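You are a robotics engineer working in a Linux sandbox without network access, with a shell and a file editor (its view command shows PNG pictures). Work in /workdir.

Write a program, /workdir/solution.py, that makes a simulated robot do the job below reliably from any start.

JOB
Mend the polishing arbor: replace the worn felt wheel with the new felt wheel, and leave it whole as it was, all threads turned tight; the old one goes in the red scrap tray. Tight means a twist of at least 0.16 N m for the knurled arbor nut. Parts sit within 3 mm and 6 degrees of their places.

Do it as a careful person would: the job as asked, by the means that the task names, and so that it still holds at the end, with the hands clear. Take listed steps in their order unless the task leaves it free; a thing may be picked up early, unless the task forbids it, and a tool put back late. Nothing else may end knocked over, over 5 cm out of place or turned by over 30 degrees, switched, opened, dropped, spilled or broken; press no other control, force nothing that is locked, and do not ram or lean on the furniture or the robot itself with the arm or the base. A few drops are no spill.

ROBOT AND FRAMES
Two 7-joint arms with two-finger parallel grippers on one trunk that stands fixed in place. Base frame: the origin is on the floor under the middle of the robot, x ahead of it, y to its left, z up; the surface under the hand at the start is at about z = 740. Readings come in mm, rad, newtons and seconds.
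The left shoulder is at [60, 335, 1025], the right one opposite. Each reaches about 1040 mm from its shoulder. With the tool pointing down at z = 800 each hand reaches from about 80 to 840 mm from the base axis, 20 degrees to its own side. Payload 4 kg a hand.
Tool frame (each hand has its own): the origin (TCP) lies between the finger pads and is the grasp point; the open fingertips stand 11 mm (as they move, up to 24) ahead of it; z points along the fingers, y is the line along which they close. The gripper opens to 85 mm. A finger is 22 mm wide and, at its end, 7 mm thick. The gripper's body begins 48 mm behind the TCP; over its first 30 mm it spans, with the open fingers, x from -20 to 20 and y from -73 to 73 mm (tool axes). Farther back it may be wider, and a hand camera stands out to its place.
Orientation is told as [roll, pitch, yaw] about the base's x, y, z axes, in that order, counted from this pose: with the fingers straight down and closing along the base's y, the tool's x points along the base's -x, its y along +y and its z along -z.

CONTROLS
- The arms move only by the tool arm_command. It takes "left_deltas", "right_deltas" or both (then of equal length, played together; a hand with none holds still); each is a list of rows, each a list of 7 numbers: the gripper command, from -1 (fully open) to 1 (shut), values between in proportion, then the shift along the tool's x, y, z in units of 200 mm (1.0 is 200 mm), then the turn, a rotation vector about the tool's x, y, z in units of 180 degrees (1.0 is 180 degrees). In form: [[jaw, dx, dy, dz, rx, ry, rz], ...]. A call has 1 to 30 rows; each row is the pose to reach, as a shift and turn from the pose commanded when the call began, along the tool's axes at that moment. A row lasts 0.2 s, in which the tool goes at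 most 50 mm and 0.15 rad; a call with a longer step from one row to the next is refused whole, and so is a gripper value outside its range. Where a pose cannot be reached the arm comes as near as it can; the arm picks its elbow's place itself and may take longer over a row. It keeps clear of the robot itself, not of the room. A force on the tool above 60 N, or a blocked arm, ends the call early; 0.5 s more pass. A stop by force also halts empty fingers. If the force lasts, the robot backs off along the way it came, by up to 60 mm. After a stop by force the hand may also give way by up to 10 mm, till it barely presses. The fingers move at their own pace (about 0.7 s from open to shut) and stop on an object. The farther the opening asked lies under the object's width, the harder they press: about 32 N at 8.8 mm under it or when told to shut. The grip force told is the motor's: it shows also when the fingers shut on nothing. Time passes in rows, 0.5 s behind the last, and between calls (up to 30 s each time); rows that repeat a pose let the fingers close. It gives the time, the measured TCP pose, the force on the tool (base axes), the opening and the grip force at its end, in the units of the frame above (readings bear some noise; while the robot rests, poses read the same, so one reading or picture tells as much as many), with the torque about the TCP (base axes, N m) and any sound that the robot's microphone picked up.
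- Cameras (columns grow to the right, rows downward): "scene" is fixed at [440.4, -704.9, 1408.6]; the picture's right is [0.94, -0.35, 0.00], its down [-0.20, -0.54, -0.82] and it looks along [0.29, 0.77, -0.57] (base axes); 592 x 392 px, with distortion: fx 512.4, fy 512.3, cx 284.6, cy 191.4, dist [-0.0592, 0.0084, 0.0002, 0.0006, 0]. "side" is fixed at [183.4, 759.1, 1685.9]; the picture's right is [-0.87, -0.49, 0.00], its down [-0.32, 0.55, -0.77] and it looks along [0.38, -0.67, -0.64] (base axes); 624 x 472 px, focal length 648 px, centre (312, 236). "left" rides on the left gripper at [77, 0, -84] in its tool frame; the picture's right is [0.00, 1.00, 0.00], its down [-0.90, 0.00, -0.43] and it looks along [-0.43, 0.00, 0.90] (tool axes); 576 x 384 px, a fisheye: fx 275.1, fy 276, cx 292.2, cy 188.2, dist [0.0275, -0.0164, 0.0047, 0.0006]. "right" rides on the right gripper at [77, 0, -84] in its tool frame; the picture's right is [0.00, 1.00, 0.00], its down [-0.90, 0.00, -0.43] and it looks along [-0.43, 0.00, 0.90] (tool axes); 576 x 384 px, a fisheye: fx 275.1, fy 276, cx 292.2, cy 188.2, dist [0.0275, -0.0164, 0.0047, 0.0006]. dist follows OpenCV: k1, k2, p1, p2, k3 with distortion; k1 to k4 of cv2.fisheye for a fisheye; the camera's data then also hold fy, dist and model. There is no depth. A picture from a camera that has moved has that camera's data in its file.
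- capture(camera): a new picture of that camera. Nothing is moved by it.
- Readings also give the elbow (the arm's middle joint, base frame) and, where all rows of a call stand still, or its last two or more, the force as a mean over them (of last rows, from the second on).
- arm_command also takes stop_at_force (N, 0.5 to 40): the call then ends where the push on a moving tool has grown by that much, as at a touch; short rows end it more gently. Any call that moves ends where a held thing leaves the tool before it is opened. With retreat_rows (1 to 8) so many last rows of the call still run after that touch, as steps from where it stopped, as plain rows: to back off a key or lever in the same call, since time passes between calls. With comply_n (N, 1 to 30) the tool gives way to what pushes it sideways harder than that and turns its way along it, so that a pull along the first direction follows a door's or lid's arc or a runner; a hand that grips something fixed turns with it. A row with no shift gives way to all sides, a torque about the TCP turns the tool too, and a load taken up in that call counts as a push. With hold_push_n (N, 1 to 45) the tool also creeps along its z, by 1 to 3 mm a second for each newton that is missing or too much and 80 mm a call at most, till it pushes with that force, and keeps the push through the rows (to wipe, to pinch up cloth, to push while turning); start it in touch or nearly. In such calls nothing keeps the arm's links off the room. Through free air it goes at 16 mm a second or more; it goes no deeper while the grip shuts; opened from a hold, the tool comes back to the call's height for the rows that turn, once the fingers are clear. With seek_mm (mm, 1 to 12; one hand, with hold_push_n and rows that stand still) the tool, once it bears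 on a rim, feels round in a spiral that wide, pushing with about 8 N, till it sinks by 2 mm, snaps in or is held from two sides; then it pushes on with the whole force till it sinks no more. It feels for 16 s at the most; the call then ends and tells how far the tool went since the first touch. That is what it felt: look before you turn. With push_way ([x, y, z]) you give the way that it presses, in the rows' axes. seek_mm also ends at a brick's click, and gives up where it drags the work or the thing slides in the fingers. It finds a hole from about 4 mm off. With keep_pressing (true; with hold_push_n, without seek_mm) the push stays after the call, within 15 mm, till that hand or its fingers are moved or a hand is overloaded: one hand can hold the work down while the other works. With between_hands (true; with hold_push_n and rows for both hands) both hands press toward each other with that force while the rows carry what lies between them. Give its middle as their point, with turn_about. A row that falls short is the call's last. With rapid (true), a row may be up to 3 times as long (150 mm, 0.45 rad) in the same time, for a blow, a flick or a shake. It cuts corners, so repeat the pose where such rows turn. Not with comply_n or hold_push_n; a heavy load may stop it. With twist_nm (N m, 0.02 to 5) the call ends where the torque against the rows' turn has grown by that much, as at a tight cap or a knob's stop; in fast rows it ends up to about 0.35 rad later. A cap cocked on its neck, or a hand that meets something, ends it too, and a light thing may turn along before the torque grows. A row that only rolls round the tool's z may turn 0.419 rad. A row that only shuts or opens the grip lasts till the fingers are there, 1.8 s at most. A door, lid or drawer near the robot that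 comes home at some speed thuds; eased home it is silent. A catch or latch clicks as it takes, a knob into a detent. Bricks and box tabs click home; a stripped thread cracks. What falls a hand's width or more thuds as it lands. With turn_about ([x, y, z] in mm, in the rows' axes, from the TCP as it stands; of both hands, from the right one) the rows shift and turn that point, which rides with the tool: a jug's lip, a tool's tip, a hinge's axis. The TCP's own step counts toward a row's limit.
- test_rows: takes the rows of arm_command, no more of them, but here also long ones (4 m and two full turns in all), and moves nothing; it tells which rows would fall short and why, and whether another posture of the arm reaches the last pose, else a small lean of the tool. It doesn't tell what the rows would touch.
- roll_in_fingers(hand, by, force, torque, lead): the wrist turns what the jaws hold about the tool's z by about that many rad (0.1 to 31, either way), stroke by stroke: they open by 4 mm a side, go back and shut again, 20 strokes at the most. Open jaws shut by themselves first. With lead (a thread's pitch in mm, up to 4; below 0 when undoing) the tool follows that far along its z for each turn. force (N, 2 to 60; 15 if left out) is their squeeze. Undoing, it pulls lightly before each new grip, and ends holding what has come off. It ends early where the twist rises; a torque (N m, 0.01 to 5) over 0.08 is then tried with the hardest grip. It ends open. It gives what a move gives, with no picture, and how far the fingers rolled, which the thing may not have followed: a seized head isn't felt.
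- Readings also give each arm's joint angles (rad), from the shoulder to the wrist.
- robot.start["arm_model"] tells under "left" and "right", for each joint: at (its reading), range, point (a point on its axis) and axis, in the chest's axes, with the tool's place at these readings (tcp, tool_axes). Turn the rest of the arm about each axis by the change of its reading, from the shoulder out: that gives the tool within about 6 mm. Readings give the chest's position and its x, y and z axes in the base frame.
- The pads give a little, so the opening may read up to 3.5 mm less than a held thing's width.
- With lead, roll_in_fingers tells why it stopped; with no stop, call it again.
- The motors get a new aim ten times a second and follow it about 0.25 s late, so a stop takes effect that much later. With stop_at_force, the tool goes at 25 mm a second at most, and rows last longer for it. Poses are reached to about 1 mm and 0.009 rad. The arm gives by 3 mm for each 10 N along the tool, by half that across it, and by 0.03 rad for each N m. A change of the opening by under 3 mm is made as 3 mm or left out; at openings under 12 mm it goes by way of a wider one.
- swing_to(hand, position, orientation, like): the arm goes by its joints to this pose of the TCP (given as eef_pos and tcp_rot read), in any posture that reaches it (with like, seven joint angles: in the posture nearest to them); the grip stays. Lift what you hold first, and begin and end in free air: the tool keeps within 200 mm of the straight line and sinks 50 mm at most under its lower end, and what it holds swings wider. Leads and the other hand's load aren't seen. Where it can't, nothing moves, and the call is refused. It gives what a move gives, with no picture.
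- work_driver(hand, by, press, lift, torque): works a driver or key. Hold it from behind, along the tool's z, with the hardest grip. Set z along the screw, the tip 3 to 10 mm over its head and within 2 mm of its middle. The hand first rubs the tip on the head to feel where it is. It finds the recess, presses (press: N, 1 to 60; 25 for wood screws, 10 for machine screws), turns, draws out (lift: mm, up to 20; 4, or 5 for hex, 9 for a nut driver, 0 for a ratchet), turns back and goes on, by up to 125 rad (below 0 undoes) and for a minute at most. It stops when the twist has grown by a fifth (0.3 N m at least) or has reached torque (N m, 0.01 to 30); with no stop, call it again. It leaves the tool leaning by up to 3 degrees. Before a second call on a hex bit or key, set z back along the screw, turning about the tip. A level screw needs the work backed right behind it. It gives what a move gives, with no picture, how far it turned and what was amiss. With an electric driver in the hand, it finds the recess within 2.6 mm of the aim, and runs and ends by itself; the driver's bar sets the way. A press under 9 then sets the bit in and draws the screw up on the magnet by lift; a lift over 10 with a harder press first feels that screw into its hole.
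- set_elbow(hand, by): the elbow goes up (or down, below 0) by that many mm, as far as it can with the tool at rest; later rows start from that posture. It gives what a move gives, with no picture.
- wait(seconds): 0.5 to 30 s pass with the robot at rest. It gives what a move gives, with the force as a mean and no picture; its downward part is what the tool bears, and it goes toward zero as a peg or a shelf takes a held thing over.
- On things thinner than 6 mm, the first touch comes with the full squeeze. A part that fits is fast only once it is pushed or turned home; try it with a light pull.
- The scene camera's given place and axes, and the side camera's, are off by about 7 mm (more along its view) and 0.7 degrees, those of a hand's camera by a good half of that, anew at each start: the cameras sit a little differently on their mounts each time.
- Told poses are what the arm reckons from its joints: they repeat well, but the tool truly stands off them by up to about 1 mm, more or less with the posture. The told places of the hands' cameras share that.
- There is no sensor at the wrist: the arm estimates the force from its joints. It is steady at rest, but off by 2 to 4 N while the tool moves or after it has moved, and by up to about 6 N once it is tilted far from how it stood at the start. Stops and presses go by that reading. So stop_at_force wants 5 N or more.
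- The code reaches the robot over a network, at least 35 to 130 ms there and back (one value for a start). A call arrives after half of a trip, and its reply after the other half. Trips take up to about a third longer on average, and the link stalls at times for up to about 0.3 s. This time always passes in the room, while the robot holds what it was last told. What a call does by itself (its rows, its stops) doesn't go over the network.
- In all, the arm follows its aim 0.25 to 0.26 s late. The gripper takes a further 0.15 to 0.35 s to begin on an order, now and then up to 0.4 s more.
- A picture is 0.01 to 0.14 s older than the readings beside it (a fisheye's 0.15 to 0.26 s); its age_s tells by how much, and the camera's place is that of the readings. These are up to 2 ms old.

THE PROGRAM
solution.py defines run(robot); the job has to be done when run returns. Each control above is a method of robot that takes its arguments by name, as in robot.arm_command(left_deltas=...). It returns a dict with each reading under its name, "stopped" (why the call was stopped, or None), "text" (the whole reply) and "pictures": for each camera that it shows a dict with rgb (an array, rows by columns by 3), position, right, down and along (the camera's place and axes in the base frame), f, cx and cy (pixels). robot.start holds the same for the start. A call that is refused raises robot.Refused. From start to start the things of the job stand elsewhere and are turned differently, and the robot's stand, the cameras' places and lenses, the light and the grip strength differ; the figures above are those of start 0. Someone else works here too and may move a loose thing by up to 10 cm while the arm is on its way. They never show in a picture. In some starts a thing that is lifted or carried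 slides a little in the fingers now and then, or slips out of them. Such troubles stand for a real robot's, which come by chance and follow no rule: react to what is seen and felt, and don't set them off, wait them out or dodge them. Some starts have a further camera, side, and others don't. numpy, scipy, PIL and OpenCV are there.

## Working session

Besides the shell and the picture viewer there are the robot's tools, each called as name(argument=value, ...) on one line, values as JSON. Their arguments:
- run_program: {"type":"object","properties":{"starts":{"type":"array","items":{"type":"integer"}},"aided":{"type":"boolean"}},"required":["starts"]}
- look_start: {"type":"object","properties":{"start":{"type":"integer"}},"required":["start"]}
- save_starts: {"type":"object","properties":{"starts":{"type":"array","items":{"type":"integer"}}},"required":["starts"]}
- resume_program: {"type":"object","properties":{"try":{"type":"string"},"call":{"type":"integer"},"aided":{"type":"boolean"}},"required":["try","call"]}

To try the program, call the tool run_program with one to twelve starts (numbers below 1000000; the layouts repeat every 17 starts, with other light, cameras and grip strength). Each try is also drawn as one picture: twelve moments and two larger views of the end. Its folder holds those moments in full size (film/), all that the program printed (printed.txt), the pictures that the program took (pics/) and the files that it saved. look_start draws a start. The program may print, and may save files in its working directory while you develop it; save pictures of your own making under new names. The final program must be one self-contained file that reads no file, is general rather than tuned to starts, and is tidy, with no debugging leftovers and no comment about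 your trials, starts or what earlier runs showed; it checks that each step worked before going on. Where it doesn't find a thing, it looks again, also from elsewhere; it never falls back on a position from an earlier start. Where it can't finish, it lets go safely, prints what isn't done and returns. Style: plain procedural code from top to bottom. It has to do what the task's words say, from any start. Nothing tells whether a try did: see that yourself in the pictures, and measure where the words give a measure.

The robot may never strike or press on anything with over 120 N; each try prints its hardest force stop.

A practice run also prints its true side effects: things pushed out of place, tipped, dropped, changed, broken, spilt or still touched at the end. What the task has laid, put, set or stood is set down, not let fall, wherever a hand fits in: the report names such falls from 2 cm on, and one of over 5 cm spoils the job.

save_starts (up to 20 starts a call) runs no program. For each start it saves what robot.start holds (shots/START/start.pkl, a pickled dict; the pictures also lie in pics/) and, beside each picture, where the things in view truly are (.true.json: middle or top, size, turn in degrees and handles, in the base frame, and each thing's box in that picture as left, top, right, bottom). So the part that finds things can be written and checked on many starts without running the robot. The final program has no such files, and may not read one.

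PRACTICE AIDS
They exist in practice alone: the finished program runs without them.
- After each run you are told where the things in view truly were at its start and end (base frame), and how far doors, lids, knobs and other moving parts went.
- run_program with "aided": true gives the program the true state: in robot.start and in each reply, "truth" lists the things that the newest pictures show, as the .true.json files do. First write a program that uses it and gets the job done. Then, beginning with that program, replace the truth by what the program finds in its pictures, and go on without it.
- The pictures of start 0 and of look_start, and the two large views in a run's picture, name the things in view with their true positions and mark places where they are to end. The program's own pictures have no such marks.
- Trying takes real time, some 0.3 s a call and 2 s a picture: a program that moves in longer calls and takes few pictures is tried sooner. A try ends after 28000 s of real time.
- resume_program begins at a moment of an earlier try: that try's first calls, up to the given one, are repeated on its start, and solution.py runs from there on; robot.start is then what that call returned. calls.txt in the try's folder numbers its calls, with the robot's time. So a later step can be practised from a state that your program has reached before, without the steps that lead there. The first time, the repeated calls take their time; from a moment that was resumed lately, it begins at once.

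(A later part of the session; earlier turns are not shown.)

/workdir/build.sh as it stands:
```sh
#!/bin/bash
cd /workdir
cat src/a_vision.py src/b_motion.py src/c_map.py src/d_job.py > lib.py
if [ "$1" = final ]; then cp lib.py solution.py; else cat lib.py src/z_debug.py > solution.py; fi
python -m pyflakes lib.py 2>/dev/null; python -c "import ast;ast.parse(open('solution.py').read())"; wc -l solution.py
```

```bash
cd /workdir; cat src/b_motion.py src/c_map.py
```

```text
# ---------------------------------------------------------------- moving a hand
# A hand's angles are [roll, lean, yaw], as tcp_rot reads, with the yaw counted on past half a turn.

def tool_axes(angles):
    return Rotation.from_euler("xyz", angles).as_matrix() @ np.diag([-1.0, 1.0, -1.0])


def pose(job, hand):
    """The hand's measured position and angles."""
    reading = job["reading"]
    angles = np.array(reading[hand + "_tcp_rot"], float)
    by_wrist = SIDE[hand] * (2.5 - reading[hand + "_joint angles"][6])
    angles[2] += 2 * np.pi * np.round((by_wrist - angles[2]) / (2 * np.pi))
    return np.array(reading[hand + "_eef_pos"], float), angles


def upward_force(job, hand):
    return job["reading"][hand + "_contact_force"][2]


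def tip_ahead(opening):
    """How far the fingertips stand ahead of the TCP; they swing on links 57 mm long."""
    return 57.15 * np.sqrt(1 - (opening / 114.3 - 0.094) ** 2) - 32.9


def stretch(hand, position, angles):
    """The distance from the shoulder to the wrist in this pose."""
    return np.linalg.norm(position - HAND_LENGTH * tool_axes(angles)[:, 2] - SHOULDER[hand], axis=-1)


def within_reach(hand, position, angles):
    """The position, drawn level toward the shoulder as far as the arm needs."""
    position = np.array(position, float)
    inward = (SHOULDER[hand] - position) * [1, 1, 0]
    for share in np.arange(0, 1, 0.002):
        if stretch(hand, position + share * inward, angles) <= ARM_REACH:
            break
    return position + share * inward


def call(job, control, **arguments):
    """Runs a control and keeps its readings. Gives the reason if it stopped early."""
    job["reading"] = getattr(job["robot"], control)(**arguments)
    return job["reading"]["stopped"]


def play(job, hand, rows, **options):
    jaw = 1 - 2 * job["opening"][hand] / FULL_OPENING
    return call(job, "arm_command", **{hand + "_deltas": [[jaw, *map(float, row)] for row in rows]}, **options)


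def move(job, hand, position, angles, pace=35, rest=2, **options):
    """Goes in a straight line, pace mm a row, and stands still for a moment. Gives the reason if it stopped early."""
    while True:
        here, now = pose(job, hand)
        count = int(max(1, np.ceil(np.linalg.norm(position - here) / pace), np.ceil(np.abs(angles - now).sum() / 0.14)))
        axes = tool_axes(now)
        rows = []
        for share in np.arange(1, min(count, 20) + 1) / count:
            turn = Rotation.from_matrix(axes.T @ tool_axes(now + share * (angles - now))).as_rotvec()
            rows.append([*(share * (position - here) @ axes / 200), *(turn / np.pi)])
        stopped = play(job, hand, rows + rows[-1:] * rest * (count <= 20), **options)
        if stopped or count <= 20:
            return stopped
        if np.linalg.norm(pose(job, hand)[0] - here) < 1 and np.abs(pose(job, hand)[1] - now).sum() < 0.05:
            return "the arm does not follow"


def settle(job, hand, position, angles):
    """Goes to the pose, and works off what is left between it and the measured one. False if it meets something."""
    idle = upward_force(job, hand)
    for _ in range(5):
        here, now = pose(job, hand)
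        if np.linalg.norm((position - here) * [1, 1, 0.6]) < 0.6 and np.abs(angles - now).max() < 0.008:
            break
        if move(job, hand, position, angles, pace=5, stop_at_force=GUARD) or upward_force(job, hand) > idle + 7:
            return False
    return True


def is_near(one, other):
    return np.linalg.norm(one[0] - other[0]) < 4 and np.abs(one[1] - other[1]).max() < 0.05


def travel(job, hand, position, angles):
    """Goes up, across above the arbor, and down; it turns only upright.

    False if it falls short, meets something on the way down, or if what it carries gets away."""
    if job["active"] != hand:
        stand_back(job, job["active"])
        job["active"] = hand
    here, now = pose(job, hand)
    position = within_reach(hand, position, angles)
    height = max(TRAVEL, position[2], min(here[2], OVERVIEW))
    legs = []
    if np.abs(angles - now).max() > 0.1:
        legs = [(here, now), (here, now * UP), (position, angles * UP), (position, angles)]
    elif np.linalg.norm((position - here)[:2]) > 12:
        legs = [(here, now), (position, angles)]
    legs = [(within_reach(hand, [*place[:2], height], turn), turn) for place, turn in legs] + [(position, angles)]
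    for leg, following in zip(legs, legs[1:] + [None]):
        if following and (is_near(leg, following) or is_near(leg, pose(job, hand))):
            continue
        gently = {"stop_at_force": GUARD} if leg[0][2] < TRAVEL - 5 else {}
        if move(job, hand, *leg, rest=0 if following else 2, **gently):
            call(job, "wait", seconds=0.5)
            return False
        if np.linalg.norm(pose(job, hand)[0] - leg[0]) > 12:
            return False
    return True


def stand_back(job, hand):
    """Takes the hand up and out to its own side."""
    here, now = pose(job, hand)
    if here[2] < TRAVEL - 3:
        move(job, hand, within_reach(hand, [*here[:2], TRAVEL], now), now, rest=0)
    job["opening"][hand] = FULL_OPENING
    move(job, hand, np.array([380.0, 380.0 * SIDE[hand], OVERVIEW]), np.zeros(3), pace=45)


def unfold(job, hand):
    """Swings the arm into its usual posture, if it stands in another one."""
    if np.abs(np.subtract(job["reading"][hand + "_joint angles"], POSTURE)).max() > 2:
        try:
            call(job, "swing_to", hand=hand, position=[400, 300 * SIDE[hand], OVERVIEW + 40], orientation=[0, 0, 0],
                 like=POSTURE)
        except job["robot"].Refused:
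            print("The %s arm stays in the posture that it has." % hand)


def set_fingers(job, hand, opening):
    job["opening"][hand] = min(opening, FULL_OPENING)
    play(job, hand, [[0] * 6] * 3)


def holds(job, hand, name):
    """Whether the fingers press on something as wide as the part."""
    reading = job["reading"]
    return -4.5 < reading[hand + "_opening"] - PARTS[name]["width"] < 2 and reading[hand + "_grasp_force"] > 5


def look(job, hand):
    """A new picture from the hand's camera; it also brings the map up to date."""
    picture = job["robot"].capture(camera=hand)["pictures"][hand]
    here, _ = pose(job, hand)
    axes = np.array([picture["right"], picture["down"], picture["along"]]).T @ CAMERA_AXES
    view = make_view(picture, here + axes @ CAMERA_PLACE, job["mount"][hand])
    view.update(tcp=here, tool=axes, calibrated=hand in job["calibrated"])
    update_map(job, view)
    return view


def calibrate(job, hand, name, centre, lowest):
    """Finds how the camera sits on the hand, from pictures of a part at a known height. Gives the part's middle."""
    sightings = []
    set_fingers(job, hand, FULL_OPENING)
    for yaw, ahead, outward, above in ((0, -30, 30, 50), (0, -15, -20, 20), (0, 0, 0, 0), (1.0, 0, 20, 15),
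                                       (1.6, 0, 0, 0), (2.4, -40, 10, 5), (3.1, 0, 0, 0), (3.1, -40, 20, 50),
                                       (1.6, -30, 40, 10), (0, 0, 0, 0)):
        angles = np.array([0, 0, SIDE[hand] * yaw])
        place = [centre[0] + ahead, centre[1] + SIDE[hand] * outward, lowest + above]
        move(job, hand, within_reach(hand, place, angles), angles)
        view = look(job, hand)
        seen = spot_part(view, name, centre, 30, centre[2])
        if seen is not None:
            sightings.append((view, project(view, seen)))

    def misfit(x):
        pixels = [project(make_view(view, view["told"], x[:6]), [*x[6:], centre[2]]) - pixel for view, pixel in sightings]
        return np.concatenate([np.ravel(pixels) / 0.5, x[:6] / MOUNT_ERROR])

    if len(sightings) < 7:
        return None
    best = least_squares(misfit, [*np.zeros(6), *centre[:2]], x_scale=[1, 1, 1, 0.003, 0.003, 0.003, 1, 1], loss="soft_l1")
    if np.median(np.abs(best.fun[:-6])) > 1.5:
        return None
    job["mount"][hand] = best.x[:6]
    job["calibrated"].add(hand)
    return np.array([*best.x[6:], centre[2]])


# ---------------------------------------------------------------- the map of the bench

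def disc(radius):
    size = 2 * int(radius / CELL) + 1
    return cv2.getStructuringElement(cv2.MORPH_ELLIPSE, (size, size))


def cells_near(centre, radius):
    return np.hypot(MAP_X[:, None] - centre[0], MAP_Y[None, :] - centre[1]) <= radius


def cells_in_box(centre, size, yaw):
    x, y = MAP_X[:, None] - centre[0], MAP_Y[None, :] - centre[1]
    return ((np.abs(x * np.cos(yaw) + y * np.sin(yaw)) <= size[0] / 2)
            & (np.abs(y * np.cos(yaw) - x * np.sin(yaw)) <= size[1] / 2))


def at_cells(layer, points):
    i = np.clip(np.round((points[..., 0] - MAP_X[0]) / CELL).astype(int), 0, len(MAP_X) - 1)
    j = np.clip(np.round((points[..., 1] - MAP_Y[0]) / CELL).astype(int), 0, len(MAP_Y) - 1)
    return layer[..., i, j]


def update_map(job, view):
    """Frees the cells where the mat shows, and blocks those on which a thing is seen from well above."""
    grid = level_grid(MAP_X, MAP_Y, TABLE)
    rgb, inside = colours(view, grid)
    rgb = cv2.GaussianBlur(rgb, (0, 0), 0.8)
    mat = mat_colour(view)
    aside = slant(view, grid)
    bare = is_mat(rgb, mat)
    free = cv2.morphologyEx((bare & inside & (aside < 1.4)).astype(np.uint8), cv2.MORPH_OPEN, disc(4)) > 0
    job["free"] |= free
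    job["once free"] |= free

    rays = (grid - view["position"]) @ view["tool"]
    past_hand = CAMERA_PLACE[0] + rays[..., 0] / rays[..., 2] * (25 - CAMERA_PLACE[2]) > 37
    thing = inside & ~bare & past_hand & (aside < 0.6) & (rgb.max(-1) > 0.45 * mat[1])
    if job["arbor"] is not None:
        for z in np.arange(TABLE + 20, TABLE + 160, 15):
            thing &= np.linalg.norm(along_sight(view, grid, z)[..., :2] - job["arbor"], axis=-1) > 38
    job["free"] &= cv2.morphologyEx(thing.astype(np.uint8), cv2.MORPH_OPEN, disc(4)) == 0


def raised_cells(job, name, margin):
    """The arbor's base plate and, for the worn wheel, the tray, each with a margin."""
    cells = cells_in_box(job["arbor"], np.add(ARBOR_BOXES[1][0], 2 * margin), 0)
    if name == "worn wheel":
        cells |= cells_in_box(job["tray"], np.add(TRAY_INSIDE, 2 * margin + 14), job["tray yaw"])
    return cells


def landing_cells(job, name):
    """Where the part can have got to within reach: not where another thing has stood all along."""
    cells = job["once free"] | raised_cells(job, name, 15)
    cells &= cells_near(SHOULDER["left"], 850) | cells_near(SHOULDER["right"], 850)
    return cv2.erode(cells.astype(np.uint8), disc(4), borderValue=0) > 0


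def seat_of(job, name):
    """Where the part's middle is on the mended arbor."""
    return np.array([*job["arbor"], PARTS[name]["seat"]])


def known_rounds(job, name):
    """Middle, radius and thickness of the spindle, of what is on it and of the loose parts, but for the one named."""
    middles = {**job["places"], **{other: seat_of(job, other) for other in job["mounted"]}}
    return ([(np.array([*job["arbor"], (foot + top) / 2]), radius, top - foot) for radius, foot, top in ARBOR_ROUNDS]
            + [(middle, PARTS[other]["width"] / 2, PARTS[other]["thick"])
               for other, middle in middles.items() if other != name])


def obstacle_heights(job, name=None):
    """How high things stand on each cell, but for the part named.

    Of unknown things, small ones count as high as the tray, and large ones rise like the leaflet."""
    blocked = cv2.morphologyEx((~job["free"]).astype(np.uint8), cv2.MORPH_CLOSE, disc(6))
    large = cv2.morphologyEx(blocked, cv2.MORPH_OPEN, disc(75))
    large = (cv2.dilate(large, disc(35)) & blocked) > 0
    depth = np.zeros(large.shape)
    for i in range(1, len(MAP_X)):
        depth[i] = (depth[i - 1] + CELL) * large[i]
    heights = np.where(blocked > 0, TRAY_RIM + np.minimum(2.2 * depth, 250), 0.0)
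    if name in job["places"]:
        heights[cells_near(job["places"][name], PARTS[name]["width"] / 2 + 14) & (heights <= TRAY_RIM)] = 0
    if job["tray"] is not None:
        heights[cells_in_box(job["tray"], np.add(TRAY_INSIDE, 14), job["tray yaw"])] = TRAY_RIM
        heights[cells_in_box(job["tray"], TRAY_INSIDE, job["tray yaw"])] = TRAY_FLOOR
    heights[cells_in_box(job["arbor"], np.add(ARBOR_BOXES[1][0], 16), 0)] = 0
    shapes = [(cells_in_box(job["arbor"], size, 0), top) for size, top in ARBOR_BOXES]
    shapes += [(cells_near(middle, radius), middle[2] + thick / 2) for middle, radius, thick in known_rounds(job, name)]
    for cells, top in shapes:
        heights[cells] = np.maximum(heights[cells], top)
    return heights


def room_maps(heights):
    """For each 10 mm of height above the table: how far each cell is from whatever reaches up there."""
    return np.array([CELL * np.minimum(cv2.distanceTransform((heights < z - 4).astype(np.uint8), cv2.DIST_L2, 5), 200)
                     for z in TABLE + np.arange(0, 300, 10)])


def hand_outline(opening):
    """Points on the undersides of the fingers, the gripper's body, its cameras and the wrist (tool axes)."""
    half, tip = opening / 2, tip_ahead(opening)
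    boxes = [(-11, 11, half, half + 9, tip + 4), (-12, 12, half, half + 16, tip - 20),
             (-14, 14, half - 5, half + 31, tip - 36), (-20, 20, 0, 73, -46), (-40, 40, 0, 30, -68),
             (-60, -40, 0, 18, -72), (40, 105, 0, 16, -78), (-47, 88, 0, 47, -122)]
    boxes += [(-47, 47, 0, 47, z) for z in (-170, -220, -270)]
    return np.array([(x, side * y, z) for x0, x1, y0, y1, z in boxes for side in (-1, 1)
                     for x in np.linspace(x0, x1, int((x1 - x0) / 8) + 2)
                     for y in np.linspace(y0, y1, int((y1 - y0) / 8) + 2)])


def clearance(rooms, outline, position, angles):
    """How far the hand keeps off everything; where it doesn't, minus the number of its points that meet something."""
    points = position + outline @ tool_axes(angles).T
    layer = np.clip((points[:, 2] - TABLE) // 10, 0, len(rooms) - 1).astype(int)
    room = at_cells(rooms, points)[layer, np.arange(len(points))]
    return room.min() - np.sum(room == 0)


def grip_place(name, middle, angles, below=None):
    """Where the TCP goes to take a part by its middle, which lies so far above what it rests on (flat, if not told)."""
    floor = middle[2] - (PARTS[name]["thick"] / 2 if below is None else below)
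    forward = tool_axes(angles)[:, 2]
    tips = middle + 6.5 * forward
    tips[2] = max(tips[2], floor + TIP_GAP + 11 * abs(np.sin(angles[1])))
    return tips - forward * tip_ahead(PARTS[name]["width"])


def plan_grip(job, name, wanted, axis=UP, below=None):
    """The hand and angles with which to take a loose part across its width: clear of all, and as plain as may be."""
    middle = job["places"][name]
    heights = obstacle_heights(job, name)
    heights[heights <= middle[2]] = 0
    rooms, outline = room_maps(heights), hand_outline(PARTS[name]["width"] + 18)
    failed = [angles for place, angles in job["missed"] if np.linalg.norm((place - middle)[:2]) < 15]
    options = []
    for hand, side in SIDE.items():
        for yaw in np.arange(0, 4.9, 0.15):
            skew = abs(tool_axes([0, 0, side * yaw])[:, 1] @ axis)
            for lean in (0, -0.15, 0.15, -0.25, 0.25, -0.35, 0.35, -0.45, 0.45, -0.6, 0.6, 0.75):
                angles = np.array([0, lean, side * yaw])
                place = grip_place(name, middle, angles, below)
                if skew < 0.4 and 330 < stretch(hand, np.array([*place[:2], TRAVEL]), angles) < ARM_REACH:
                    room = clearance(rooms, outline, place, angles)
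                    missed = sum(np.abs(angles - earlier).max() < 0.25 for earlier in failed)
                    cost = (3 * max(0, 16 - room) + 8 * max(0, 6 - room) + yaw + 20 * abs(lean) + 10 * (lean != 0)
                            + 12 * (hand != wanted) + 60 * skew + 20 * missed)
                    options.append((cost, hand, angles))
    if not options:
        raise Stuck("the %s lies out of reach" % name)
    return min(options, key=lambda option: option[0])[1:]


def plan_parking(job, hand, name, next_hand, postures):
    """A bare place on the table where this hand has room at all these angles, and next_hand has too."""
    here, _ = pose(job, hand)
    rooms, outline = room_maps(obstacle_heights(job, name)), hand_outline(PARTS[name]["width"] + 18)
    spots = level_grid(MAP_X[::8], MAP_Y[::8], TABLE).reshape(-1, 3)
    good = (at_cells(rooms[1], spots) > 68) & (spots[:, 0] > 330)
    for which, angles in [(next_hand, UPRIGHT)] + [(hand, angles) for angles in postures]:
        reach = stretch(which, spots + UP * (TRAVEL - TABLE), angles)
        good &= (reach > 330) & (reach < ARM_REACH - 25)
    for spot in sorted(spots[good], key=lambda spot: np.linalg.norm(spot[:2] - here[:2])):
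        middle = spot + UP * PARTS[name]["thick"] / 2
        if all(clearance(rooms, outline, grip_place(name, middle, a), a) > 25 for a in (*postures, UPRIGHT)):
            return spot
    raise Stuck("there is no room to put the %s down" % name)


def find_tray(view):
    """The tray's middle and the yaw of its long sides, if the picture shows all of its outline."""
    rgb, inside = colours(view, level_grid(MAP_X, MAP_Y, TRAY_RIM))
    red = cv2.morphologyEx((is_red(rgb) & inside).astype(np.uint8), cv2.MORPH_OPEN, disc(2))
    for outline in cv2.findContours(red, cv2.RETR_EXTERNAL, cv2.CHAIN_APPROX_SIMPLE)[0]:
        (j, i), sides, turn = cv2.minAreaRect(outline)
        short, long = np.sort(sides) * CELL
        if 110 < short < 140 and 140 < long < 170 and cv2.contourArea(cv2.convexHull(outline)) > 0.88 * np.prod(sides):
            yaw = np.radians(90 - turn if sides[0] > sides[1] else -turn)
            return np.array([MAP_X[0] + i * CELL, MAP_Y[0] + j * CELL, TRAY_FLOOR]), yaw
    return None
```

```bash
cd /workdir; sed -n 1,300p src/d_job.py
```

```text
# ---------------------------------------------------------------- finding things

def survey(job):
    """Pictures of the whole bench, from the fixed cameras and from both hands."""
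    views = [make_view(picture, picture["position"], np.zeros(6))
             for camera, picture in job["robot"].start["pictures"].items() if camera not in SIDE]
    for hand, side in SIDE.items():
        unfold(job, hand)
        for ahead, outward in ((400, 260), (600, 200)):
            travel(job, hand, [ahead, side * outward, OVERVIEW], UPRIGHT)
            views.append(look(job, hand))
    return views


def yellow_spots(views):
    """Places where the pictures agree on something yellow at the height of the cotton wheel, likeliest first."""
    grid = level_grid(MAP_X, MAP_Y, PARTS["cotton wheel"]["seat"] + 3)
    votes = np.zeros(grid.shape[:2], np.float32)
    for view in views:
        rgb, inside = colours(view, grid)
        votes += np.minimum(cv2.GaussianBlur((is_yellow(rgb) & inside).astype(np.float32), (0, 0), 9), 0.35)
    votes = cv2.GaussianBlur(votes, (0, 0), 4)
    peaks = (votes == cv2.dilate(votes, disc(50))) & (votes > 0.2)
    return grid[peaks][np.argsort(-votes[peaks])][:4]


def find_arbor(job, views):
    """Finds the arbor by its nut, and calibrates the right camera on that."""
    top = PARTS["nut"]["seat"] + PARTS["nut"]["thick"] / 2
    for guess in yellow_spots(views):
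        for left in (0, -60, 60):
            travel(job, "right", [guess[0], guess[1] + left, OVERVIEW], UPRIGHT)
            nut = spot_part(look(job, "right"), "nut", guess, 50, top)
            if nut is not None:
                job["arbor"] = nut[:2]
                nut = calibrate(job, "right", "nut", nut, top + 24)
            if nut is not None:
                job["arbor"] = nut[:2]
                return
    raise Stuck("the arbor is nowhere to be seen")


def views_round(job, hand, centre, viewpoints):
    """Pictures from the viewpoints round the centre, one after the other."""
    for ahead, left, z in viewpoints:
        place = np.array([max(centre[0] + ahead, 300), np.clip(centre[1] + left, -450, 450), z])
        nearest = hand if SIDE[hand] * place[1] > -180 else "left" if place[1] > 0 else "right"
        place = within_reach(nearest, place, UPRIGHT)
        if clearance(room_maps(obstacle_heights(job)), hand_outline(FULL_OPENING), place, UPRIGHT) < 20:
            place[2] = OVERVIEW
        job["opening"][nearest] = FULL_OPENING
        travel(job, nearest, place, UPRIGHT)
        yield look(job, nearest)


def spot_loose(job, view, name):
    """The middle of the part, if the picture shows it lying flat on the table."""
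    others = [middle for other, middle in job["places"].items() if other not in (name, *job["mounted"])]
    for top in spot_parts(view, name, view["tcp"], 260, TABLE + PARTS[name]["thick"], by_colour=True):
        if (all(np.linalg.norm((top - middle)[:2]) > 20 for middle in others)
                and (name not in job["places"] or at_cells(landing_cells(job, name), top))):
            return top - UP * PARTS[name]["thick"] / 2
    return None


def locate(job, name, views):
    """Finds a part in any pose, by its outline in several pictures. Notes its middle, and gives its axis."""
    for other in sorted(set(job["places"]) - {name} - set(job["mounted"])):
        seen = [middle for middle in (spot_loose(job, view, other) for view in views[:3]) if middle is not None]
        if seen:
            job["places"][other] = seen[0]
    known, cells = known_rounds(job, name) + [(np.array([*job["arbor"], TABLE + 26]), 34, 26)], landing_cells(job, name)
    matches = [evidence(view, name, known, cells) for view in views]
    fits = [fit_disc(views, matches, name, guess) for guess in likely_places(views, matches, name, cells)]
    fits = [fit for fit in fits if fit[0] > 0.22 and at_cells(cells, fit[1])]
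    if not fits:
        return None
    _, job["places"][name], axis = max(fits, key=lambda fit: fit[0])
    return axis


def find_part(job, hand, name):
    """Looks for a loose part, near and far, and notes its middle. True if it seems to lie flat on the table."""
    views = []
    for centre, viewpoints in ((job["places"].get(name, job["arbor"]), VIEWPOINTS), ((450, 0), WIDE_VIEWPOINTS)):
        for view in views_round(job, hand, centre, viewpoints):
            middle = spot_loose(job, view, name)
            if middle is not None:
                job["places"][name] = middle
                job["once free"] |= cells_near(middle, PARTS[name]["width"] / 2 + 10)
                return not at_cells(raised_cells(job, name, PARTS[name]["width"] / 2), middle)
            views.append(view)
        if locate(job, name, views) is not None:
            return False
    raise Stuck("the %s is nowhere to be seen" % name)


def find_scrap_tray(job, views):
    for view in views:
        tray = find_tray(view)
        if tray is not None:
            job["tray"], job["tray yaw"] = tray
            return True
    return False


def search_scrap_tray(job, hand):
    centre = job["arbor"] if job["tray"] is None else job["tray"]
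    if not find_scrap_tray(job, views_round(job, hand, centre, VIEWPOINTS)):
        raise Stuck("the scrap tray is nowhere to be seen")


def in_tray(job, hand):
    """Looks whether the worn wheel lies in the tray."""
    z = TRAY_FLOOR + PARTS["worn wheel"]["thick"]
    return any(find_scrap_tray(job, [view]) and spot_part(view, "worn wheel", job["tray"], 50, z) is not None
               for view in views_round(job, hand, job["tray"], VIEWPOINTS[:4]))


# ---------------------------------------------------------------- handling the parts

def lower(job, hand, position, angles):
    """Goes down gently till it bears, 6 mm past the position at most. Gives how far above that the hand then is."""
    for _ in range(3):
        before = pose(job, hand)[0][2]
        move(job, hand, position - 6 * UP, angles, pace=3, rest=0, stop_at_force=6)
        height = pose(job, hand)[0][2]
        if height < position[2] + 2 or height > before - 1:
            break
    return height - position[2]


def rise(job, hand, z, **options):
    here, angles = pose(job, hand)
    return move(job, hand, within_reach(hand, [*here[:2], max(z, here[2])], angles), angles, rest=0, **options)


def let_go(job, hand, name, margin=16):
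    set_fingers(job, hand, PARTS[name]["width"] + margin)
    job["load"] = None
    rise(job, hand, pose(job, hand)[0][2] + 20, pace=10)
    rise(job, hand, TRAVEL)


def feel_height(job, name):
    """Feels, with a fingertip either side of the spindle, how far above its seat the part stands; None if it's gone."""
    job["opening"]["right"] = 18
    angles = pose(job, "right")[1] * UP
    travel(job, "right", [*job["arbor"], TRAVEL], angles)
    height = lower(job, "right", seat_of(job, name) + UP * (PARTS[name]["thick"] / 2 + tip_ahead(18)), angles)
    rise(job, "right", TRAVEL)
    return height if height > -4 else None


def note_load(job, hand, name, middle):
    """Notes where the middle of the held part is in the hand."""
    here, angles = pose(job, hand)
    job["load"] = dict(name=name, hand=hand, offset=(middle - here) @ tool_axes(angles), rim=None)


def place_for_load(job, middle, angles):
    """Where the TCP goes to bring the held part's middle to this place."""
    return middle - tool_axes(angles) @ job["load"]["offset"]


def measure_load(job, hand):
    """Looks at the held part. Gives how far it is from where it was noted, sideways, and its rim's radius."""
    load = job["load"]
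    view = look(job, hand)
    here, angles = pose(job, hand)
    top = here + tool_axes(angles) @ load["offset"] + UP * PARTS[load["name"]]["thick"] / 2
    seen = spot_part(view, load["name"], top, 8, top[2])
    if seen is None:
        return None, None
    return seen - top, fit_rings(view, seen, PARTS[load["name"]]["rings"])[1][0]


def carries(job, hand, name):
    """Whether the part is still in the hand. If not, it is to be looked for below."""
    if job["load"] is not None and not holds(job, hand, name):
        job["places"][name] = np.array([*pose(job, hand)[0][:2], TABLE])
        job["load"] = None
        job["opening"][hand] = PARTS[name]["width"] + 16
        rise(job, hand, TRAVEL)
    return job["load"] is not None


def reach_round(job, hand, name, place, angles, leeway):
    """Goes down round the part with open fingers. Where their tips bear on something, they ease off it."""
    if not settle(job, hand, place + UP * (PARTS[name]["thick"] + 4), angles):
        return False
    idle = upward_force(job, hand)
    if not move(job, hand, place, angles, pace=5, stop_at_force=8) and settle(job, hand, place, angles):
        return True
    height = pose(job, hand)[0][2]
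    rise(job, hand, height + 1 + GIVE * max(upward_force(job, hand) - idle, 0))
    return height < place[2] + leeway


def grip(job, hand, name, middle, angles, below=None, leeway=2):
    """Takes hold of the part; the fingers may be stopped short of their depth by the leeway."""
    if not reach_round(job, hand, name, grip_place(name, middle, angles, below), angles, leeway):
        rise(job, hand, TRAVEL)
        return False
    set_fingers(job, hand, PARTS[name]["width"] - 10)
    if not holds(job, hand, name):
        let_go(job, hand, name)
        return False
    note_load(job, hand, name, middle)
    return True


def set_down(job, hand, name, next_hand, postures, below):
    """Lowers the held part, at the first of these angles, on to a bare place that next_hand reaches, and keeps hold.

    Its middle lies so far above its lowest point. False if it got away."""
    angles, spot = postures[0], None
    for _ in range(TRIES):
        earlier, spot = spot, plan_parking(job, hand, name, next_hand, postures)
        place = place_for_load(job, spot + UP * below, angles)
        if earlier is None or np.linalg.norm(spot - earlier) > 20:
            travel(job, hand, [*place[:2], TRAVEL], angles)
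        elif travel(job, hand, place + UP * 22, angles) and lower(job, hand, place, angles) < 12:
            job["places"][name] = spot + UP * below
            job["free"] &= ~cells_near(spot, PARTS[name]["width"] / 2)
            return carries(job, hand, name)
        elif carries(job, hand, name):
            job["free"] &= ~cells_near(spot, 20)
            rise(job, hand, TRAVEL)
            continue
        if not carries(job, hand, name):
            return False
        look(job, hand)
    raise Stuck("there is no room to put the %s down" % name)


def park(job, hand, name, next_hand):
    """Sets the held part down on the table and lets go."""
    parked = set_down(job, hand, name, next_hand, [pose(job, hand)[1]], PARTS[name]["thick"] / 2)
    if parked:
        let_go(job, hand, name)
    return parked


def roll_over(job, hand, name, on_edge):
    """Turns the part between the fingers by a quarter turn where it is: from its edge on to a face, or the reverse."""
    heights = [disc_thickness(name) / 2, PARTS[name]["width"] / 2]
    before, after = heights[::-1] if on_edge else heights
    spot, yaw = np.array([*job["places"][name][:2], TABLE]), pose(job, hand)[1][2]
    last, first = (np.array([0, lean, yaw]) for lean in LEANS)
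    set_fingers(job, hand, PARTS[name]["width"] + 8)
    job["load"] = None
    rise(job, hand, pose(job, hand)[0][2] + 8, pace=5)
    move(job, hand, grip_place(name, spot + UP * before, first, before) + UP * 10, first)
    if not grip(job, hand, name, spot + UP * before, first, before, leeway=4):
        return False
    rise(job, hand, pose(job, hand)[0][2] + 30, pace=10)
    place = place_for_load(job, spot + UP * after, last)
    if not move(job, hand, place + UP * 22, last):
        lower(job, hand, place, last)
    return carries(job, hand, name)


def lay_flat(job, name, wanted):
    """Takes a part that has landed awkwardly, and lays it on the bare table the right way up."""
    views = list(views_round(job, wanted, job["places"][name], CLOSE_VIEWPOINTS))
    axis = locate(job, name, views)
    if axis is None:
        return
    middle, below = job["places"][name], half_height(name, axis)
    hand, angles = plan_grip(job, name, wanted, axis, below)
    job["opening"][hand] = PARTS[name]["width"] + 18
    if not (travel(job, hand, grip_place(name, middle, angles, below) + UP * 40, angles)
            and grip(job, hand, name, middle, angles, below, leeway=10)):
        job["missed"].append((middle, angles))
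        rise(job, hand, TRAVEL)
        return
    outward = np.array([*(middle[:2] - job["arbor"]), 0])
    rise(job, hand, pose(job, hand)[0][2] + 10, pace=3, stop_at_force=GUARD)
    if np.linalg.norm(outward) < 90:
        move(job, hand, pose(job, hand)[0] + 14 * outward / np.linalg.norm(outward), angles, stop_at_force=GUARD)

    tilt = np.arctan((axis[0] * np.cos(angles[2]) + axis[1] * np.sin(angles[2])) / (axis[2] + 1e-9))
    on_edge = abs(tilt) > 1.0
    upturned = name == "nut" and abs(tilt) < 0.5 and collar_is_up(views, middle)
    lean = np.clip(angles[1] - tilt + on_edge * np.sign(tilt) * np.pi / 2, *LEANS)
    postures = [np.array([0, each, SIDE[hand] * ROLLING_YAW]) for each in (lean, *LEANS * (on_edge or upturned))]
    height = PARTS[name]["width"] if on_edge else disc_thickness(name)
    held = carries(job, hand, name) and set_down(job, hand, name, hand, postures, height / 2)
    if held and upturned:
        held = roll_over(job, hand, name, on_edge=False)
    if held and (upturned or on_edge):
        held = roll_over(job, hand, name, on_edge=True)
    if held:
        let_go(job, hand, name)


def pick_up(job, name, wanted):
```

```bash
cd /workdir; sed -n 301,570p src/d_job.py; cat src/z_debug.py; cat e2.py
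```

```text
    """Takes a part from the table, with the wanted hand if that can. Gives the hand that holds it."""
    flat = find_part(job, wanted, name)
    middle, half = job["places"][name], UP * PARTS[name]["thick"] / 2
    doubted, job["doubted"] = job["doubted"], None
    if not flat or (doubted is not None and np.linalg.norm((middle - doubted)[:2]) < 15):
        lay_flat(job, name, wanted)
        return None
    hand, angles = plan_grip(job, name, wanted)
    if hand not in job["calibrated"]:
        travel(job, hand, [*middle[:2], TRAVEL], UPRIGHT)
        if calibrate(job, hand, name, middle + half, TRAVEL) is None:
            job["doubted"] = middle
        return None
    job["opening"][hand] = PARTS[name]["width"] + 18
    arrived = travel(job, hand, grip_place(name, middle, angles) + UP * 45, angles)
    top = spot_part(look(job, hand), name, middle, 10, TABLE + PARTS[name]["thick"]) if arrived else None
    if top is None or not grip(job, hand, name, top - half, angles):
        job["doubted"] = middle
        job["missed"].append((middle, angles))
        rise(job, hand, TRAVEL)
        return None
    shift, rim = measure_load(job, hand)
    if shift is not None:
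        note_load(job, hand, name, top - half + shift)
        job["load"]["rim"] = rim
    rise(job, hand, TABLE + 60, pace=10)
    return hand if carries(job, hand, name) else None


def take_off(job, name, height):
    """Lifts a part off the spindle, where it stands this far above its seat."""
    job["opening"]["right"] = PARTS[name]["width"] + 16
    travel(job, "right", [*job["arbor"], TRAVEL], UPRIGHT)
    if not grip(job, "right", name, seat_of(job, name) + UP * height, UPRIGHT):
        return False
    above = np.array([*job["arbor"], SPINDLE_TOP + 10 + PARTS[name]["thick"] / 2])
    move(job, "right", place_for_load(job, above, UPRIGHT), UPRIGHT, pace=8)
    return carries(job, "right", name)


def over_spindle(job, name):
    """Brings the held part's bore over the spindle. False if it has moved in the fingers."""
    angles = pose(job, "right")[1]
    place = place_for_load(job, np.array([*job["arbor"], SPINDLE_TOP + 8 + PARTS[name]["thick"] / 2]), angles)
    if not (travel(job, "right", place, angles) and settle(job, "right", place, angles)):
        return False
    shift, rim = measure_load(job, "right")
    return (holds(job, "right", name) and shift is not None and job["load"]["rim"] is not None
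            and np.linalg.norm(shift) < 0.8 and abs(rim / job["load"]["rim"] - 1) < 0.02)


def put_on(job, name, height):
    """Threads the held part down the spindle, till it rests this far above its seat, and lets go."""
    angles = pose(job, "right")[1]
    place = place_for_load(job, seat_of(job, name) + UP * height, angles)
    for _ in range(3 if over_spindle(job, name) else 0):
        short = lower(job, "right", place, angles)
        if not carries(job, "right", name):
            break
        if short < 3:
            let_go(job, "right", name)
            return True
        play(job, "right", [[0] * 6] * 3, hold_push_n=8, seek_mm=3, push_way=list(-UP @ tool_axes(angles)))
        place[:2] = pose(job, "right")[0][:2]
    rise(job, "right", TRAVEL, pace=8)
    return False


def put_in_tray(job, hand):
    """Sets the worn wheel down in the middle of the tray, with the fingers along its length, and lets go."""
    angles = pose(job, hand)[1]
    if abs(angles[1]) > 0.05 or not (travel(job, hand, [*job["tray"][:2], TRAVEL + 30], UPRIGHT)
                                     and find_scrap_tray(job, [look(job, hand)])):
        return False
    angles = np.array([0, 0, SIDE[hand] * ((SIDE[hand] * job["tray yaw"] + np.pi / 2 + 0.3) % np.pi - 0.3)])
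    middle = job["tray"] + UP * PARTS["worn wheel"]["thick"] / 2
    place = place_for_load(job, middle, angles)
    if travel(job, hand, place + UP * 36, angles) and lower(job, hand, place, angles) < 4 and holds(job, hand, "worn wheel"):
        job["places"]["worn wheel"] = middle
        let_go(job, hand, "worn wheel", margin=9)
        return True
    rise(job, hand, TRAVEL)
    return False


# ---------------------------------------------------------------- the nut

def round_nut(job, height):
    """Sets the open fingers square round the nut, which stands this far up its thread."""
    angles = np.array([0, 0, NUT_YAW])
    job["opening"]["right"] = PARTS["nut"]["width"] + 16
    place = grip_place("nut", seat_of(job, "nut") + UP * height, angles)
    if np.linalg.norm(pose(job, "right")[0] - place) > 12:
        travel(job, "right", place + UP * 22, angles)
    settle(job, "right", place, angles)


def roll_nut(job, turns, torque):
    """Turns the nut down its thread, or up it. Gives why that stopped, if it did."""
    return call(job, "roll_in_fingers", hand="right", by=2 * np.pi * turns, lead=PITCH * np.sign(turns),
                force=30, torque=torque)


def undo_nut(job, height):
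    """Unscrews the nut, which stands this far up its thread, till it follows a light pull, and lifts it off."""
    for _ in range(20):
        if not holds(job, "right", "nut"):
            round_nut(job, height)
        set_fingers(job, "right", PARTS["nut"]["width"] - 10)
        here, angles = pose(job, "right")
        move(job, "right", here + UP * 8, angles, pace=1.5, stop_at_force=12)
        if pose(job, "right")[0][2] > here[2] + 5:
            note_load(job, "right", "nut", pose(job, "right")[0] - grip_place("nut", np.zeros(3), angles))
            rise(job, "right", TRAVEL, pace=8)
            return carries(job, "right", "nut")
        set_fingers(job, "right", PARTS["nut"]["width"] + 16)
        turns = float(np.clip((THREAD_LENGTH - height) / PITCH, 0.25, 1))
        roll_nut(job, -turns, 0.6)
        height = min(height + turns * PITCH, THREAD_LENGTH)
    raise Stuck("the nut does not come off")


def screw_down(job):
    """Runs the nut down its thread till it bears on the flange."""
    height = THREAD_LENGTH
    for _ in range(3):
        for _ in range(8):
            round_nut(job, height)
            if roll_nut(job, 1, TWIST):
                break
            height = max(height - PITCH, 0)
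        rise(job, "right", TRAVEL, pace=10)
        height = feel_height(job, "nut")
        if height is None:
            break
        if height < 2.5:
            return
    raise Stuck("the nut does not run down its thread")


def twist_on(job):
    """Turns the wrist a little the tightening way. Gives the twist against that."""
    play(job, "right", [[0, 0, 0, 0, 0, 0.015 / np.pi]])
    return job["reading"]["right_torque"][2]


def tighten(job):
    """Turns the nut on with the hardest grip till the twist is well above that of the empty wrist."""
    for _ in range(3):
        round_nut(job, 0)
        play(job, "right", [[0, 0, 0, 0, 0, 0.1 / np.pi]])
        idle = np.mean([twist_on(job) for _ in range(6)])
        set_fingers(job, "right", PARTS["nut"]["width"] - 12)
        twists = [0.0]
        while len(twists) < 50 and min(twists[-2:]) < TWIST:
            twists.append(twist_on(job) - idle)
        let_go(job, "right", "nut")
        if min(twists[-2:]) >= TWIST:
            return
        round_nut(job, 0)
        roll_nut(job, 0.5, TWIST)
    raise Stuck("the nut does not come tight")


# ---------------------------------------------------------------- the job

def remove(job, name, next_hand, height=0.0):
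    """Takes a part off the arbor, where it stands this far above its seat, and sets it on the table."""
    for _ in range(TRIES):
        job["places"][name] = np.array([*job["arbor"], TABLE])
        lifted = undo_nut(job, height) if name == "nut" else take_off(job, name, height)
        parked = lifted and park(job, "right", name, next_hand)
        height = None if parked else feel_height(job, name)
        if height is None:
            job["mounted"].remove(name)
            if not parked:
                find_part(job, "right", name)
            return
    raise Stuck("the %s does not come off the arbor" % name)


def scrap(job, wanted):
    """Takes the worn wheel from the table to the tray."""
    for _ in range(TRIES):
        hand = pick_up(job, "worn wheel", wanted)
        if hand == wanted and put_in_tray(job, hand) and in_tray(job, hand):
            return
        if hand is not None and carries(job, hand, "worn wheel"):
            park(job, hand, "worn wheel", wanted)
            search_scrap_tray(job, wanted)
    raise Stuck("the worn wheel does not get into the tray")


def fit(job, name):
    """Takes a part from the table to the arbor. The nut is left on the top of its thread."""
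    rest = THREAD_LENGTH if name == "nut" else 0.0
    for _ in range(TRIES):
        hand = pick_up(job, name, "right")
        if hand is None:
            continue
        put = hand == "right" and put_on(job, name, rest)
        if carries(job, hand, name):
            park(job, hand, name, "right")
            continue
        height = feel_height(job, name)
        if height is not None:
            job["mounted"].append(name)
            if put and abs(height - rest) < 3:
                return
            remove(job, name, "right", height)
    raise Stuck("the %s does not go on the arbor" % name)


def mend(job):
    """The whole job; each step is struck off job["to do"] once it is seen to be done."""
    views = survey(job)
    find_arbor(job, views)
    find_part(job, "right", "new wheel")
    if not find_scrap_tray(job, views[::-1]):
        search_scrap_tray(job, "left")
    reach = {hand: stretch(hand, job["tray"], UPRIGHT) for hand in SIDE}
    tray_hand = "right" if reach["right"] < max(ARM_REACH - 30, reach["left"]) else "left"
    for name in ("nut", "flange", "cotton wheel", "spacer"):
        remove(job, name, "right")
    remove(job, "worn wheel", tray_hand)
    job["to do"].pop(0)
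    scrap(job, tray_hand)
    job["to do"].pop(0)
    for name in ("new wheel", "spacer", "cotton wheel", "flange", "nut"):
        fit(job, name)
        job["to do"].pop(0)
    screw_down(job)
    tighten(job)
    job["to do"].pop(0)


def give_up(job):
    """Sets down what a hand still holds: on a bare place if there is one, else where it is."""
    name, hand = job["load"]["name"], job["load"]["hand"]
    try:
        park(job, hand, name, hand)
    except (Stuck, job["robot"].Refused):
        here, angles = pose(job, hand)
        lower(job, hand, np.array([*here[:2], TABLE + 20]), angles)
        let_go(job, hand, name)


def new_job(robot):
    """What is known as the work goes on."""
    return {"robot": robot, "reading": robot.start, "active": "right", "load": None, "missed": [], "doubted": None,
            "opening": {hand: FULL_OPENING for hand in SIDE}, "mount": {hand: np.zeros(6) for hand in SIDE},
            "calibrated": set(), "arbor": None, "tray": None, "tray yaw": 0.0, "places": {},
            "free": np.zeros((len(MAP_X), len(MAP_Y)), bool), "once free": np.zeros((len(MAP_X), len(MAP_Y)), bool),
            "mounted": ["worn wheel", "spacer", "cotton wheel", "flange", "nut"],
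            "to do": ["take the worn wheel off", "put the worn wheel in the tray", "fit the new wheel",
                      "fit the spacer", "fit the cotton wheel", "fit the flange", "fit the nut", "tighten the nut"]}


def run(robot):
    job = new_job(robot)
    try:
        mend(job)
        print("The arbor is mended and the worn wheel is in the scrap tray.")
    except (Stuck, robot.Refused) as trouble:
        print("Stopped: %s. Not done: %s." % (trouble, "; ".join(job["to do"])))
        if job["load"] is not None:
            give_up(job)
    stand_back(job, job["active"])


# ---- development appendix
import pickle as _pk, time as _tm, traceback as _tb, functools as _ft
_log = open("trace.txt", "w")
_depth = [0]
_state = {"n": 0, "views": [], "truth": None, "calls": [], "real": {}, "snaps": {}}
def _f(x):
    if isinstance(x, dict): return "{..}" if len(x) > 5 else str({k: _f(v) for k, v in x.items()})
    if isinstance(x, (np.ndarray,)): return str(np.round(x, 2).tolist()) if x.size < 13 else "arr"
    if isinstance(x, (float, np.floating)): return "%.2f" % x
    if isinstance(x, (tuple, list)): return "(" + ",".join(_f(v) for v in x) + ")" if len(x) < 8 else "list"
    if callable(x): return "fn"
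    return str(x)
def _w(s):
    _log.write("  " * _depth[0] + s + "\n"); _log.flush()
def _trace(name):
    fn = globals()[name]
    @_ft.wraps(fn)
    def g(*a, **k):
        short = name in _SHORT
        head = "%s(%s)" % (name, ", ".join(_f(x) for x in a if not isinstance(x, dict) and not (isinstance(x, list) and x and isinstance(x[0], (dict, np.ndarray)))))
        if not short: _w(head)
        if name in ("remove", "scrap", "fit", "screw_down", "tighten", "pick_up"):
            _state["snaps"][head + " #%d" % _state["n"]] = (_state["n"], _pk.dumps({k: v for k, v in a[0].items() if k != "robot"}))
        if name == "locate":
            _state.setdefault("locates", []).append((a[1], [v["call"] for v in a[2]], _pk.dumps({k: v for k, v in a[0].items() if k not in ("robot", "reading")})))
        _depth[0] += 1
        try: r = fn(*a, **k)
        finally: _depth[0] -= 1
        if short: _w(head + " -> " + _f(r))
        elif r is not None: _w("-> " + _f(r))
        return r
    globals()[name] = g
_SHORT = "spot_part spot_loose collar_is_up find_tray plan_grip plan_parking fit_disc".split()
for _n in _SHORT + ("yellow_spots find_arbor calibrate find_part find_scrap_tray feel_height in_tray lower let_go measure_load grip take_off pick_up park over_spindle "
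           "unfold locate lay_flat roll_over set_down give_up put_on put_in_tray roll_nut undo_nut screw_down tighten remove scrap fit").split() + globals().get("_MORE", []):
    if _n in globals(): _trace(_n)
_look = look
def look(job, hand):
    v = _look(job, hand)
    v.update(call=_state["n"], hand=hand, truth=_state["truth"])
    _state["views"].append(v)
    return v
class _Robot:
    def __init__(s, r): s.r = r; s.start = r.start; s.Refused = r.Refused; s.seen = {}
    def __getattr__(s, n):
        def f(**kw):
            t1 = _tm.time(); r = getattr(s.r, n)(**kw); _state["n"] += 1; _state["real"][n] = _state["real"].get(n, 0) + _tm.time() - t1
            _state["calls"].append((n, kw, {k: v for k, v in r.items() if k != "pictures"}))
            if n == "capture":
                _state["truth"] = r.get("truth"); ch = []
                for t in r.get("truth") or []:
                    p = t.get("centre", t.get("top")); key = t["name"]
                    if "wax" in key or "leaflet" in key or (p[2] < 820 and p[2] > 790 and ("spacer" in key or "flange" in key)): continue
                    if key not in s.seen or np.abs(np.subtract(p, s.seen[key][0])).max() > 0.5 or t.get("tilt") != s.seen[key][1]:
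                        ch.append("%s %s t%s" % (key, p, t.get("tilt"))); s.seen[key] = (p, t.get("tilt"))
                _w("#%d capture %s %s" % (_state["n"], kw["camera"], " | ".join(ch)))
            else:
                h = kw.get("hand") or ("left" if "left_deltas" in kw else "right")
                opts = {k: v for k, v in kw.items() if k not in ("left_deltas", "right_deltas", "hand")}
                extra = " ".join(l for l in r["text"].split("\n") if not l.startswith(("left", "right", "chest", "t:", "stopped")))
                _w("#%d %.0fs %s %s %s %s F%s Tz%s o%s g%s %s %s %s" % (_state["n"], r["t"], n[:4], h[0], r[h + "_eef_pos"], r[h + "_tcp_rot"], r[h + "_contact_force"],
                   r[h + "_torque"][2], r[h + "_opening"], r[h + "_grasp_force"], _f(opts) if opts else "", "STOP " + r["stopped"] if r["stopped"] else "", extra))
            return r
        return f
_run = run
def run(robot):
    t0 = _tm.time()
    try: _run(_Robot(robot))
    except Exception:
        _w(_tb.format_exc()); print(_tb.format_exc()[-600:])
    finally:
        _pk.dump(_state, open("state.pkl", "wb")); _w("real %.0f s %s" % (_tm.time() - t0, _f(_state["real"])))

# ---- stress: deliberate drops
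_move = move
_drops = {"n": 0, "rng": None, "last": None}
def move(job, hand, position, angles, **kw):
    if _drops["rng"] is None:
        _drops["rng"] = np.random.default_rng(int(abs(job["robot"].start["right_eef_pos"][0]) * 1000) + int(job["robot"].start["pictures"]["scene"]["rgb"].sum()))
    rng = _drops["rng"]; here, now = pose(job, hand); load = job["load"]
    if (load is not None and load is not _drops["last"] and _drops["n"] < 7 and here[2] > 890 and position[2] > 890 and np.linalg.norm((position - here)[:2]) > 60
            and holds(job, hand, load["name"])):
        _drops["last"] = load
        if rng.random() < 0.5:
            _drops["n"] += 1
            at = here + rng.random() * (position - here)
            if hand == "right" and rng.random() < 0.65:
                a = rng.uniform(0.5, 1.5) * np.pi; r = rng.uniform(0, 75)
                at = np.array([job["arbor"][0] + r * np.cos(a), job["arbor"][1] + r * np.sin(a), 0])
            at[2] = TRAVEL + 12
            tilt = now + np.array([rng.uniform(-0.5, 0.5), rng.uniform(-0.8, 0.3), 0]) * (rng.random() < 0.75)
            _move(job, hand, within_reach(hand, at, now), now)
            _move(job, hand, within_reach(hand, at, tilt), tilt)
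            o = job["opening"][hand]
            set_fingers(job, hand, PARTS[load["name"]]["width"] + 14); call(job, "wait", seconds=1.5)
            _move(job, hand, within_reach(hand, at, now), now)
            set_fingers(job, hand, o)
            _w("DROP %s at %s tilt %s" % (load["name"], _f(at[:2] - job["arbor"]), _f(tilt - now)))
            return "the held thing left the tool"
    return _move(job, hand, position, angles, **kw)
```

```bash
cd /workdir; ./build.sh; cat summ.py drops.py; ls runs | tail -15
```

```text
1356 solution.py
import sys,re,glob
for d in sorted(glob.glob('/workdir/runs/%s_*'%sys.argv[1]),key=lambda x:int(x.split('start')[-1])):
    L=open(d+'/trace.txt').read().split('\n'); out=[]; stack={}; tw=[]; idle=[0]
    for i,l in enumerate(L):
        ind=len(l)-len(l.lstrip()); t=l.strip()
        if not t: continue
        if t.startswith('#'):
            if 'STOP' in t and 'changed by as much' not in t: out.append('!%s %s!'%(t.split()[0],t.split('STOP')[1][:75].replace('stopped in row','').strip()))
            if stack.get(0,'').startswith('tighten') and ' g0.' not in t: tw.append(re.search(r'Tz(\S+)',t).group(1))
            elif stack.get(0,'').startswith('tighten') and not tw: idle.append(float(re.search(r'Tz(\S+)',t).group(1)))
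            if 'heard' in t: out.append('<%s %s>'%(t.split()[0],t.split('heard:')[1].strip()))
            continue
        if t.startswith('->'):
            fn=stack.get(ind,''); r=t[3:]; n=fn.split('(')[0]
            if n=='lower' and abs(float(r))>1.5 and not stack.get(ind-2,'').startswith('feel'): out.append('lower=%s'%r)
            if n=='measure_load' and stack.get(ind-2,'').startswith('over') :
                m=re.findall(r'-?[\d.]+',r)
                if not m or abs(float(m[0]))+abs(float(m[1]))>0.3: out.append('load=%s'%r)
            elif n=='measure_load' and 'None' in r: out.append('noref')
            if n=='feel_height': out.append('h%s'%r)
            if n in('grip','on_arbor','in_tray','over_spindle','take_off','undo_nut','park') and r=='False': out.append(n+'=F')
            continue
        if ' -> ' in t:
            if t.endswith('None') and ind>0 and not stack.get(ind-2,'').startswith('calib'): out.append('?'+t.split('(')[0][:4]+':'+stack.get(ind-2,'').split('(')[0])
            if t.startswith('plan_grip') and not re.search(r'\[0.0, 0.0, -?0.0\]',t): out.append('grip'+t.split('->')[1].strip())
            continue
        stack[ind]=t
        if ind==0 and t.startswith(('remove','fit','scrap','tighten')): out.append('|'+t.split('(')[0][:3]+':'+t.split('(')[1].split(',')[0].strip(')').split(' ')[0])
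        if t.startswith('pick_up'): out.append('p')
        if t.startswith('roll_nut'): out.append('r')
        if t.startswith(('Traceback','real')): out.append(t[:12])
    print(d.split('/')[-1],' '.join(out).replace('r r','rr').replace('r r','rr').replace('the twist at the wrist rose to the torque asked for','TORQUE'))
    print('     twist n=%d'%len(tw),[round(float(x)-sum(idle[-6:])/6,2) for x in tw[-4:]],open(d+'/printed.txt').read().strip()[-150:])
import sys,re,glob
key={'nut':'nut','flange':'flange','cotton wheel':'cotton','spacer':'spacer','worn wheel':'worn','new wheel':'new felt'}
for d in sorted(glob.glob('/workdir/runs/%s*'%sys.argv[1]),key=lambda x:int(x.split('start')[-1])):
    L=open(d+'/trace.txt').read().split('\n'); out=[]; stack={}; cur=None; n=0; ax=None
    for l in L:
        ind=len(l)-len(l.lstrip()); t=l.strip()
        if t.startswith('#'):
            n=t.split()[0]
            if ' capture ' in t and cur:
                for e in t.split(' capture ')[1].split(' | '):
                    m=re.search(r'\[(.*)\] t(\S+)',e)
                    if m and key[cur] in e:
                        p=[int(float(x)) for x in m.group(1).split(',')]
                        if p[2]<790: out.append('@%d,%d,%d/t%s'%(p[0]-ax[0],p[1]-ax[1],p[2],m.group(2)))
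            if 'left the tool' in t: out.append('SLIP'+n)
            if 'passed its limit' in t: out.append('FORCE'+n)
            continue
        if t.startswith('DROP'): out.append('DROP:'+t.split()[1]+n); continue
        if t.startswith('->'):
            fn=stack.get(ind,'').split('(')[0]; r=t[3:]
            if fn=='calibrate' and ax is None and r.startswith('['): ax=[round(float(x)/50)*50 for x in r.strip('[]').split(',')[:2]]
            if fn=='locate': out.append('L(%.2f %d,%d,%d/t%d)'%(best[0],best[1]-ax[0],best[2]-ax[1],best[3],__import__('math').degrees(__import__('math').acos(min(1,abs(best[6]))))))
            if fn in('grip','roll_over','set_down') and r=='False': out.append(fn+'=F')
            continue
        if ' -> ' in t:
            if t.startswith('fit_disc'):
                v=[float(x) for x in re.findall(r'-?[\d.]+',t.split('->')[1])]
                if best is None or v[0]>best[0]: best=v
            continue
        stack[ind]=t
        if t.startswith('locate'): best=None
        if t.startswith('pick_up'): cur=t[8:].split(',')[0]; out.append('p' if out and last==cur else '|'+cur[:4]); last=cur
        if t.startswith('remove'): last=None
        if t.startswith('lay_flat'): out.append('LAY'+n)
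        if t.startswith('roll_over'): out.append('roll')
        if t.startswith('Traceback'): out.append('CRASH')
    print(d.split('/')[-1],ax,' '.join(out)[:int(sys.argv[2]) if len(sys.argv)>2 else 1100],open(d+'/printed.txt').read().strip()[:60])
013_start6
013_start7
013_start8
014_start12
014_start13
014_start18
014_start19
014_start21
014_start23
014_start24
014_start27
014_start28
014_start29
014_start3
014_start5
```

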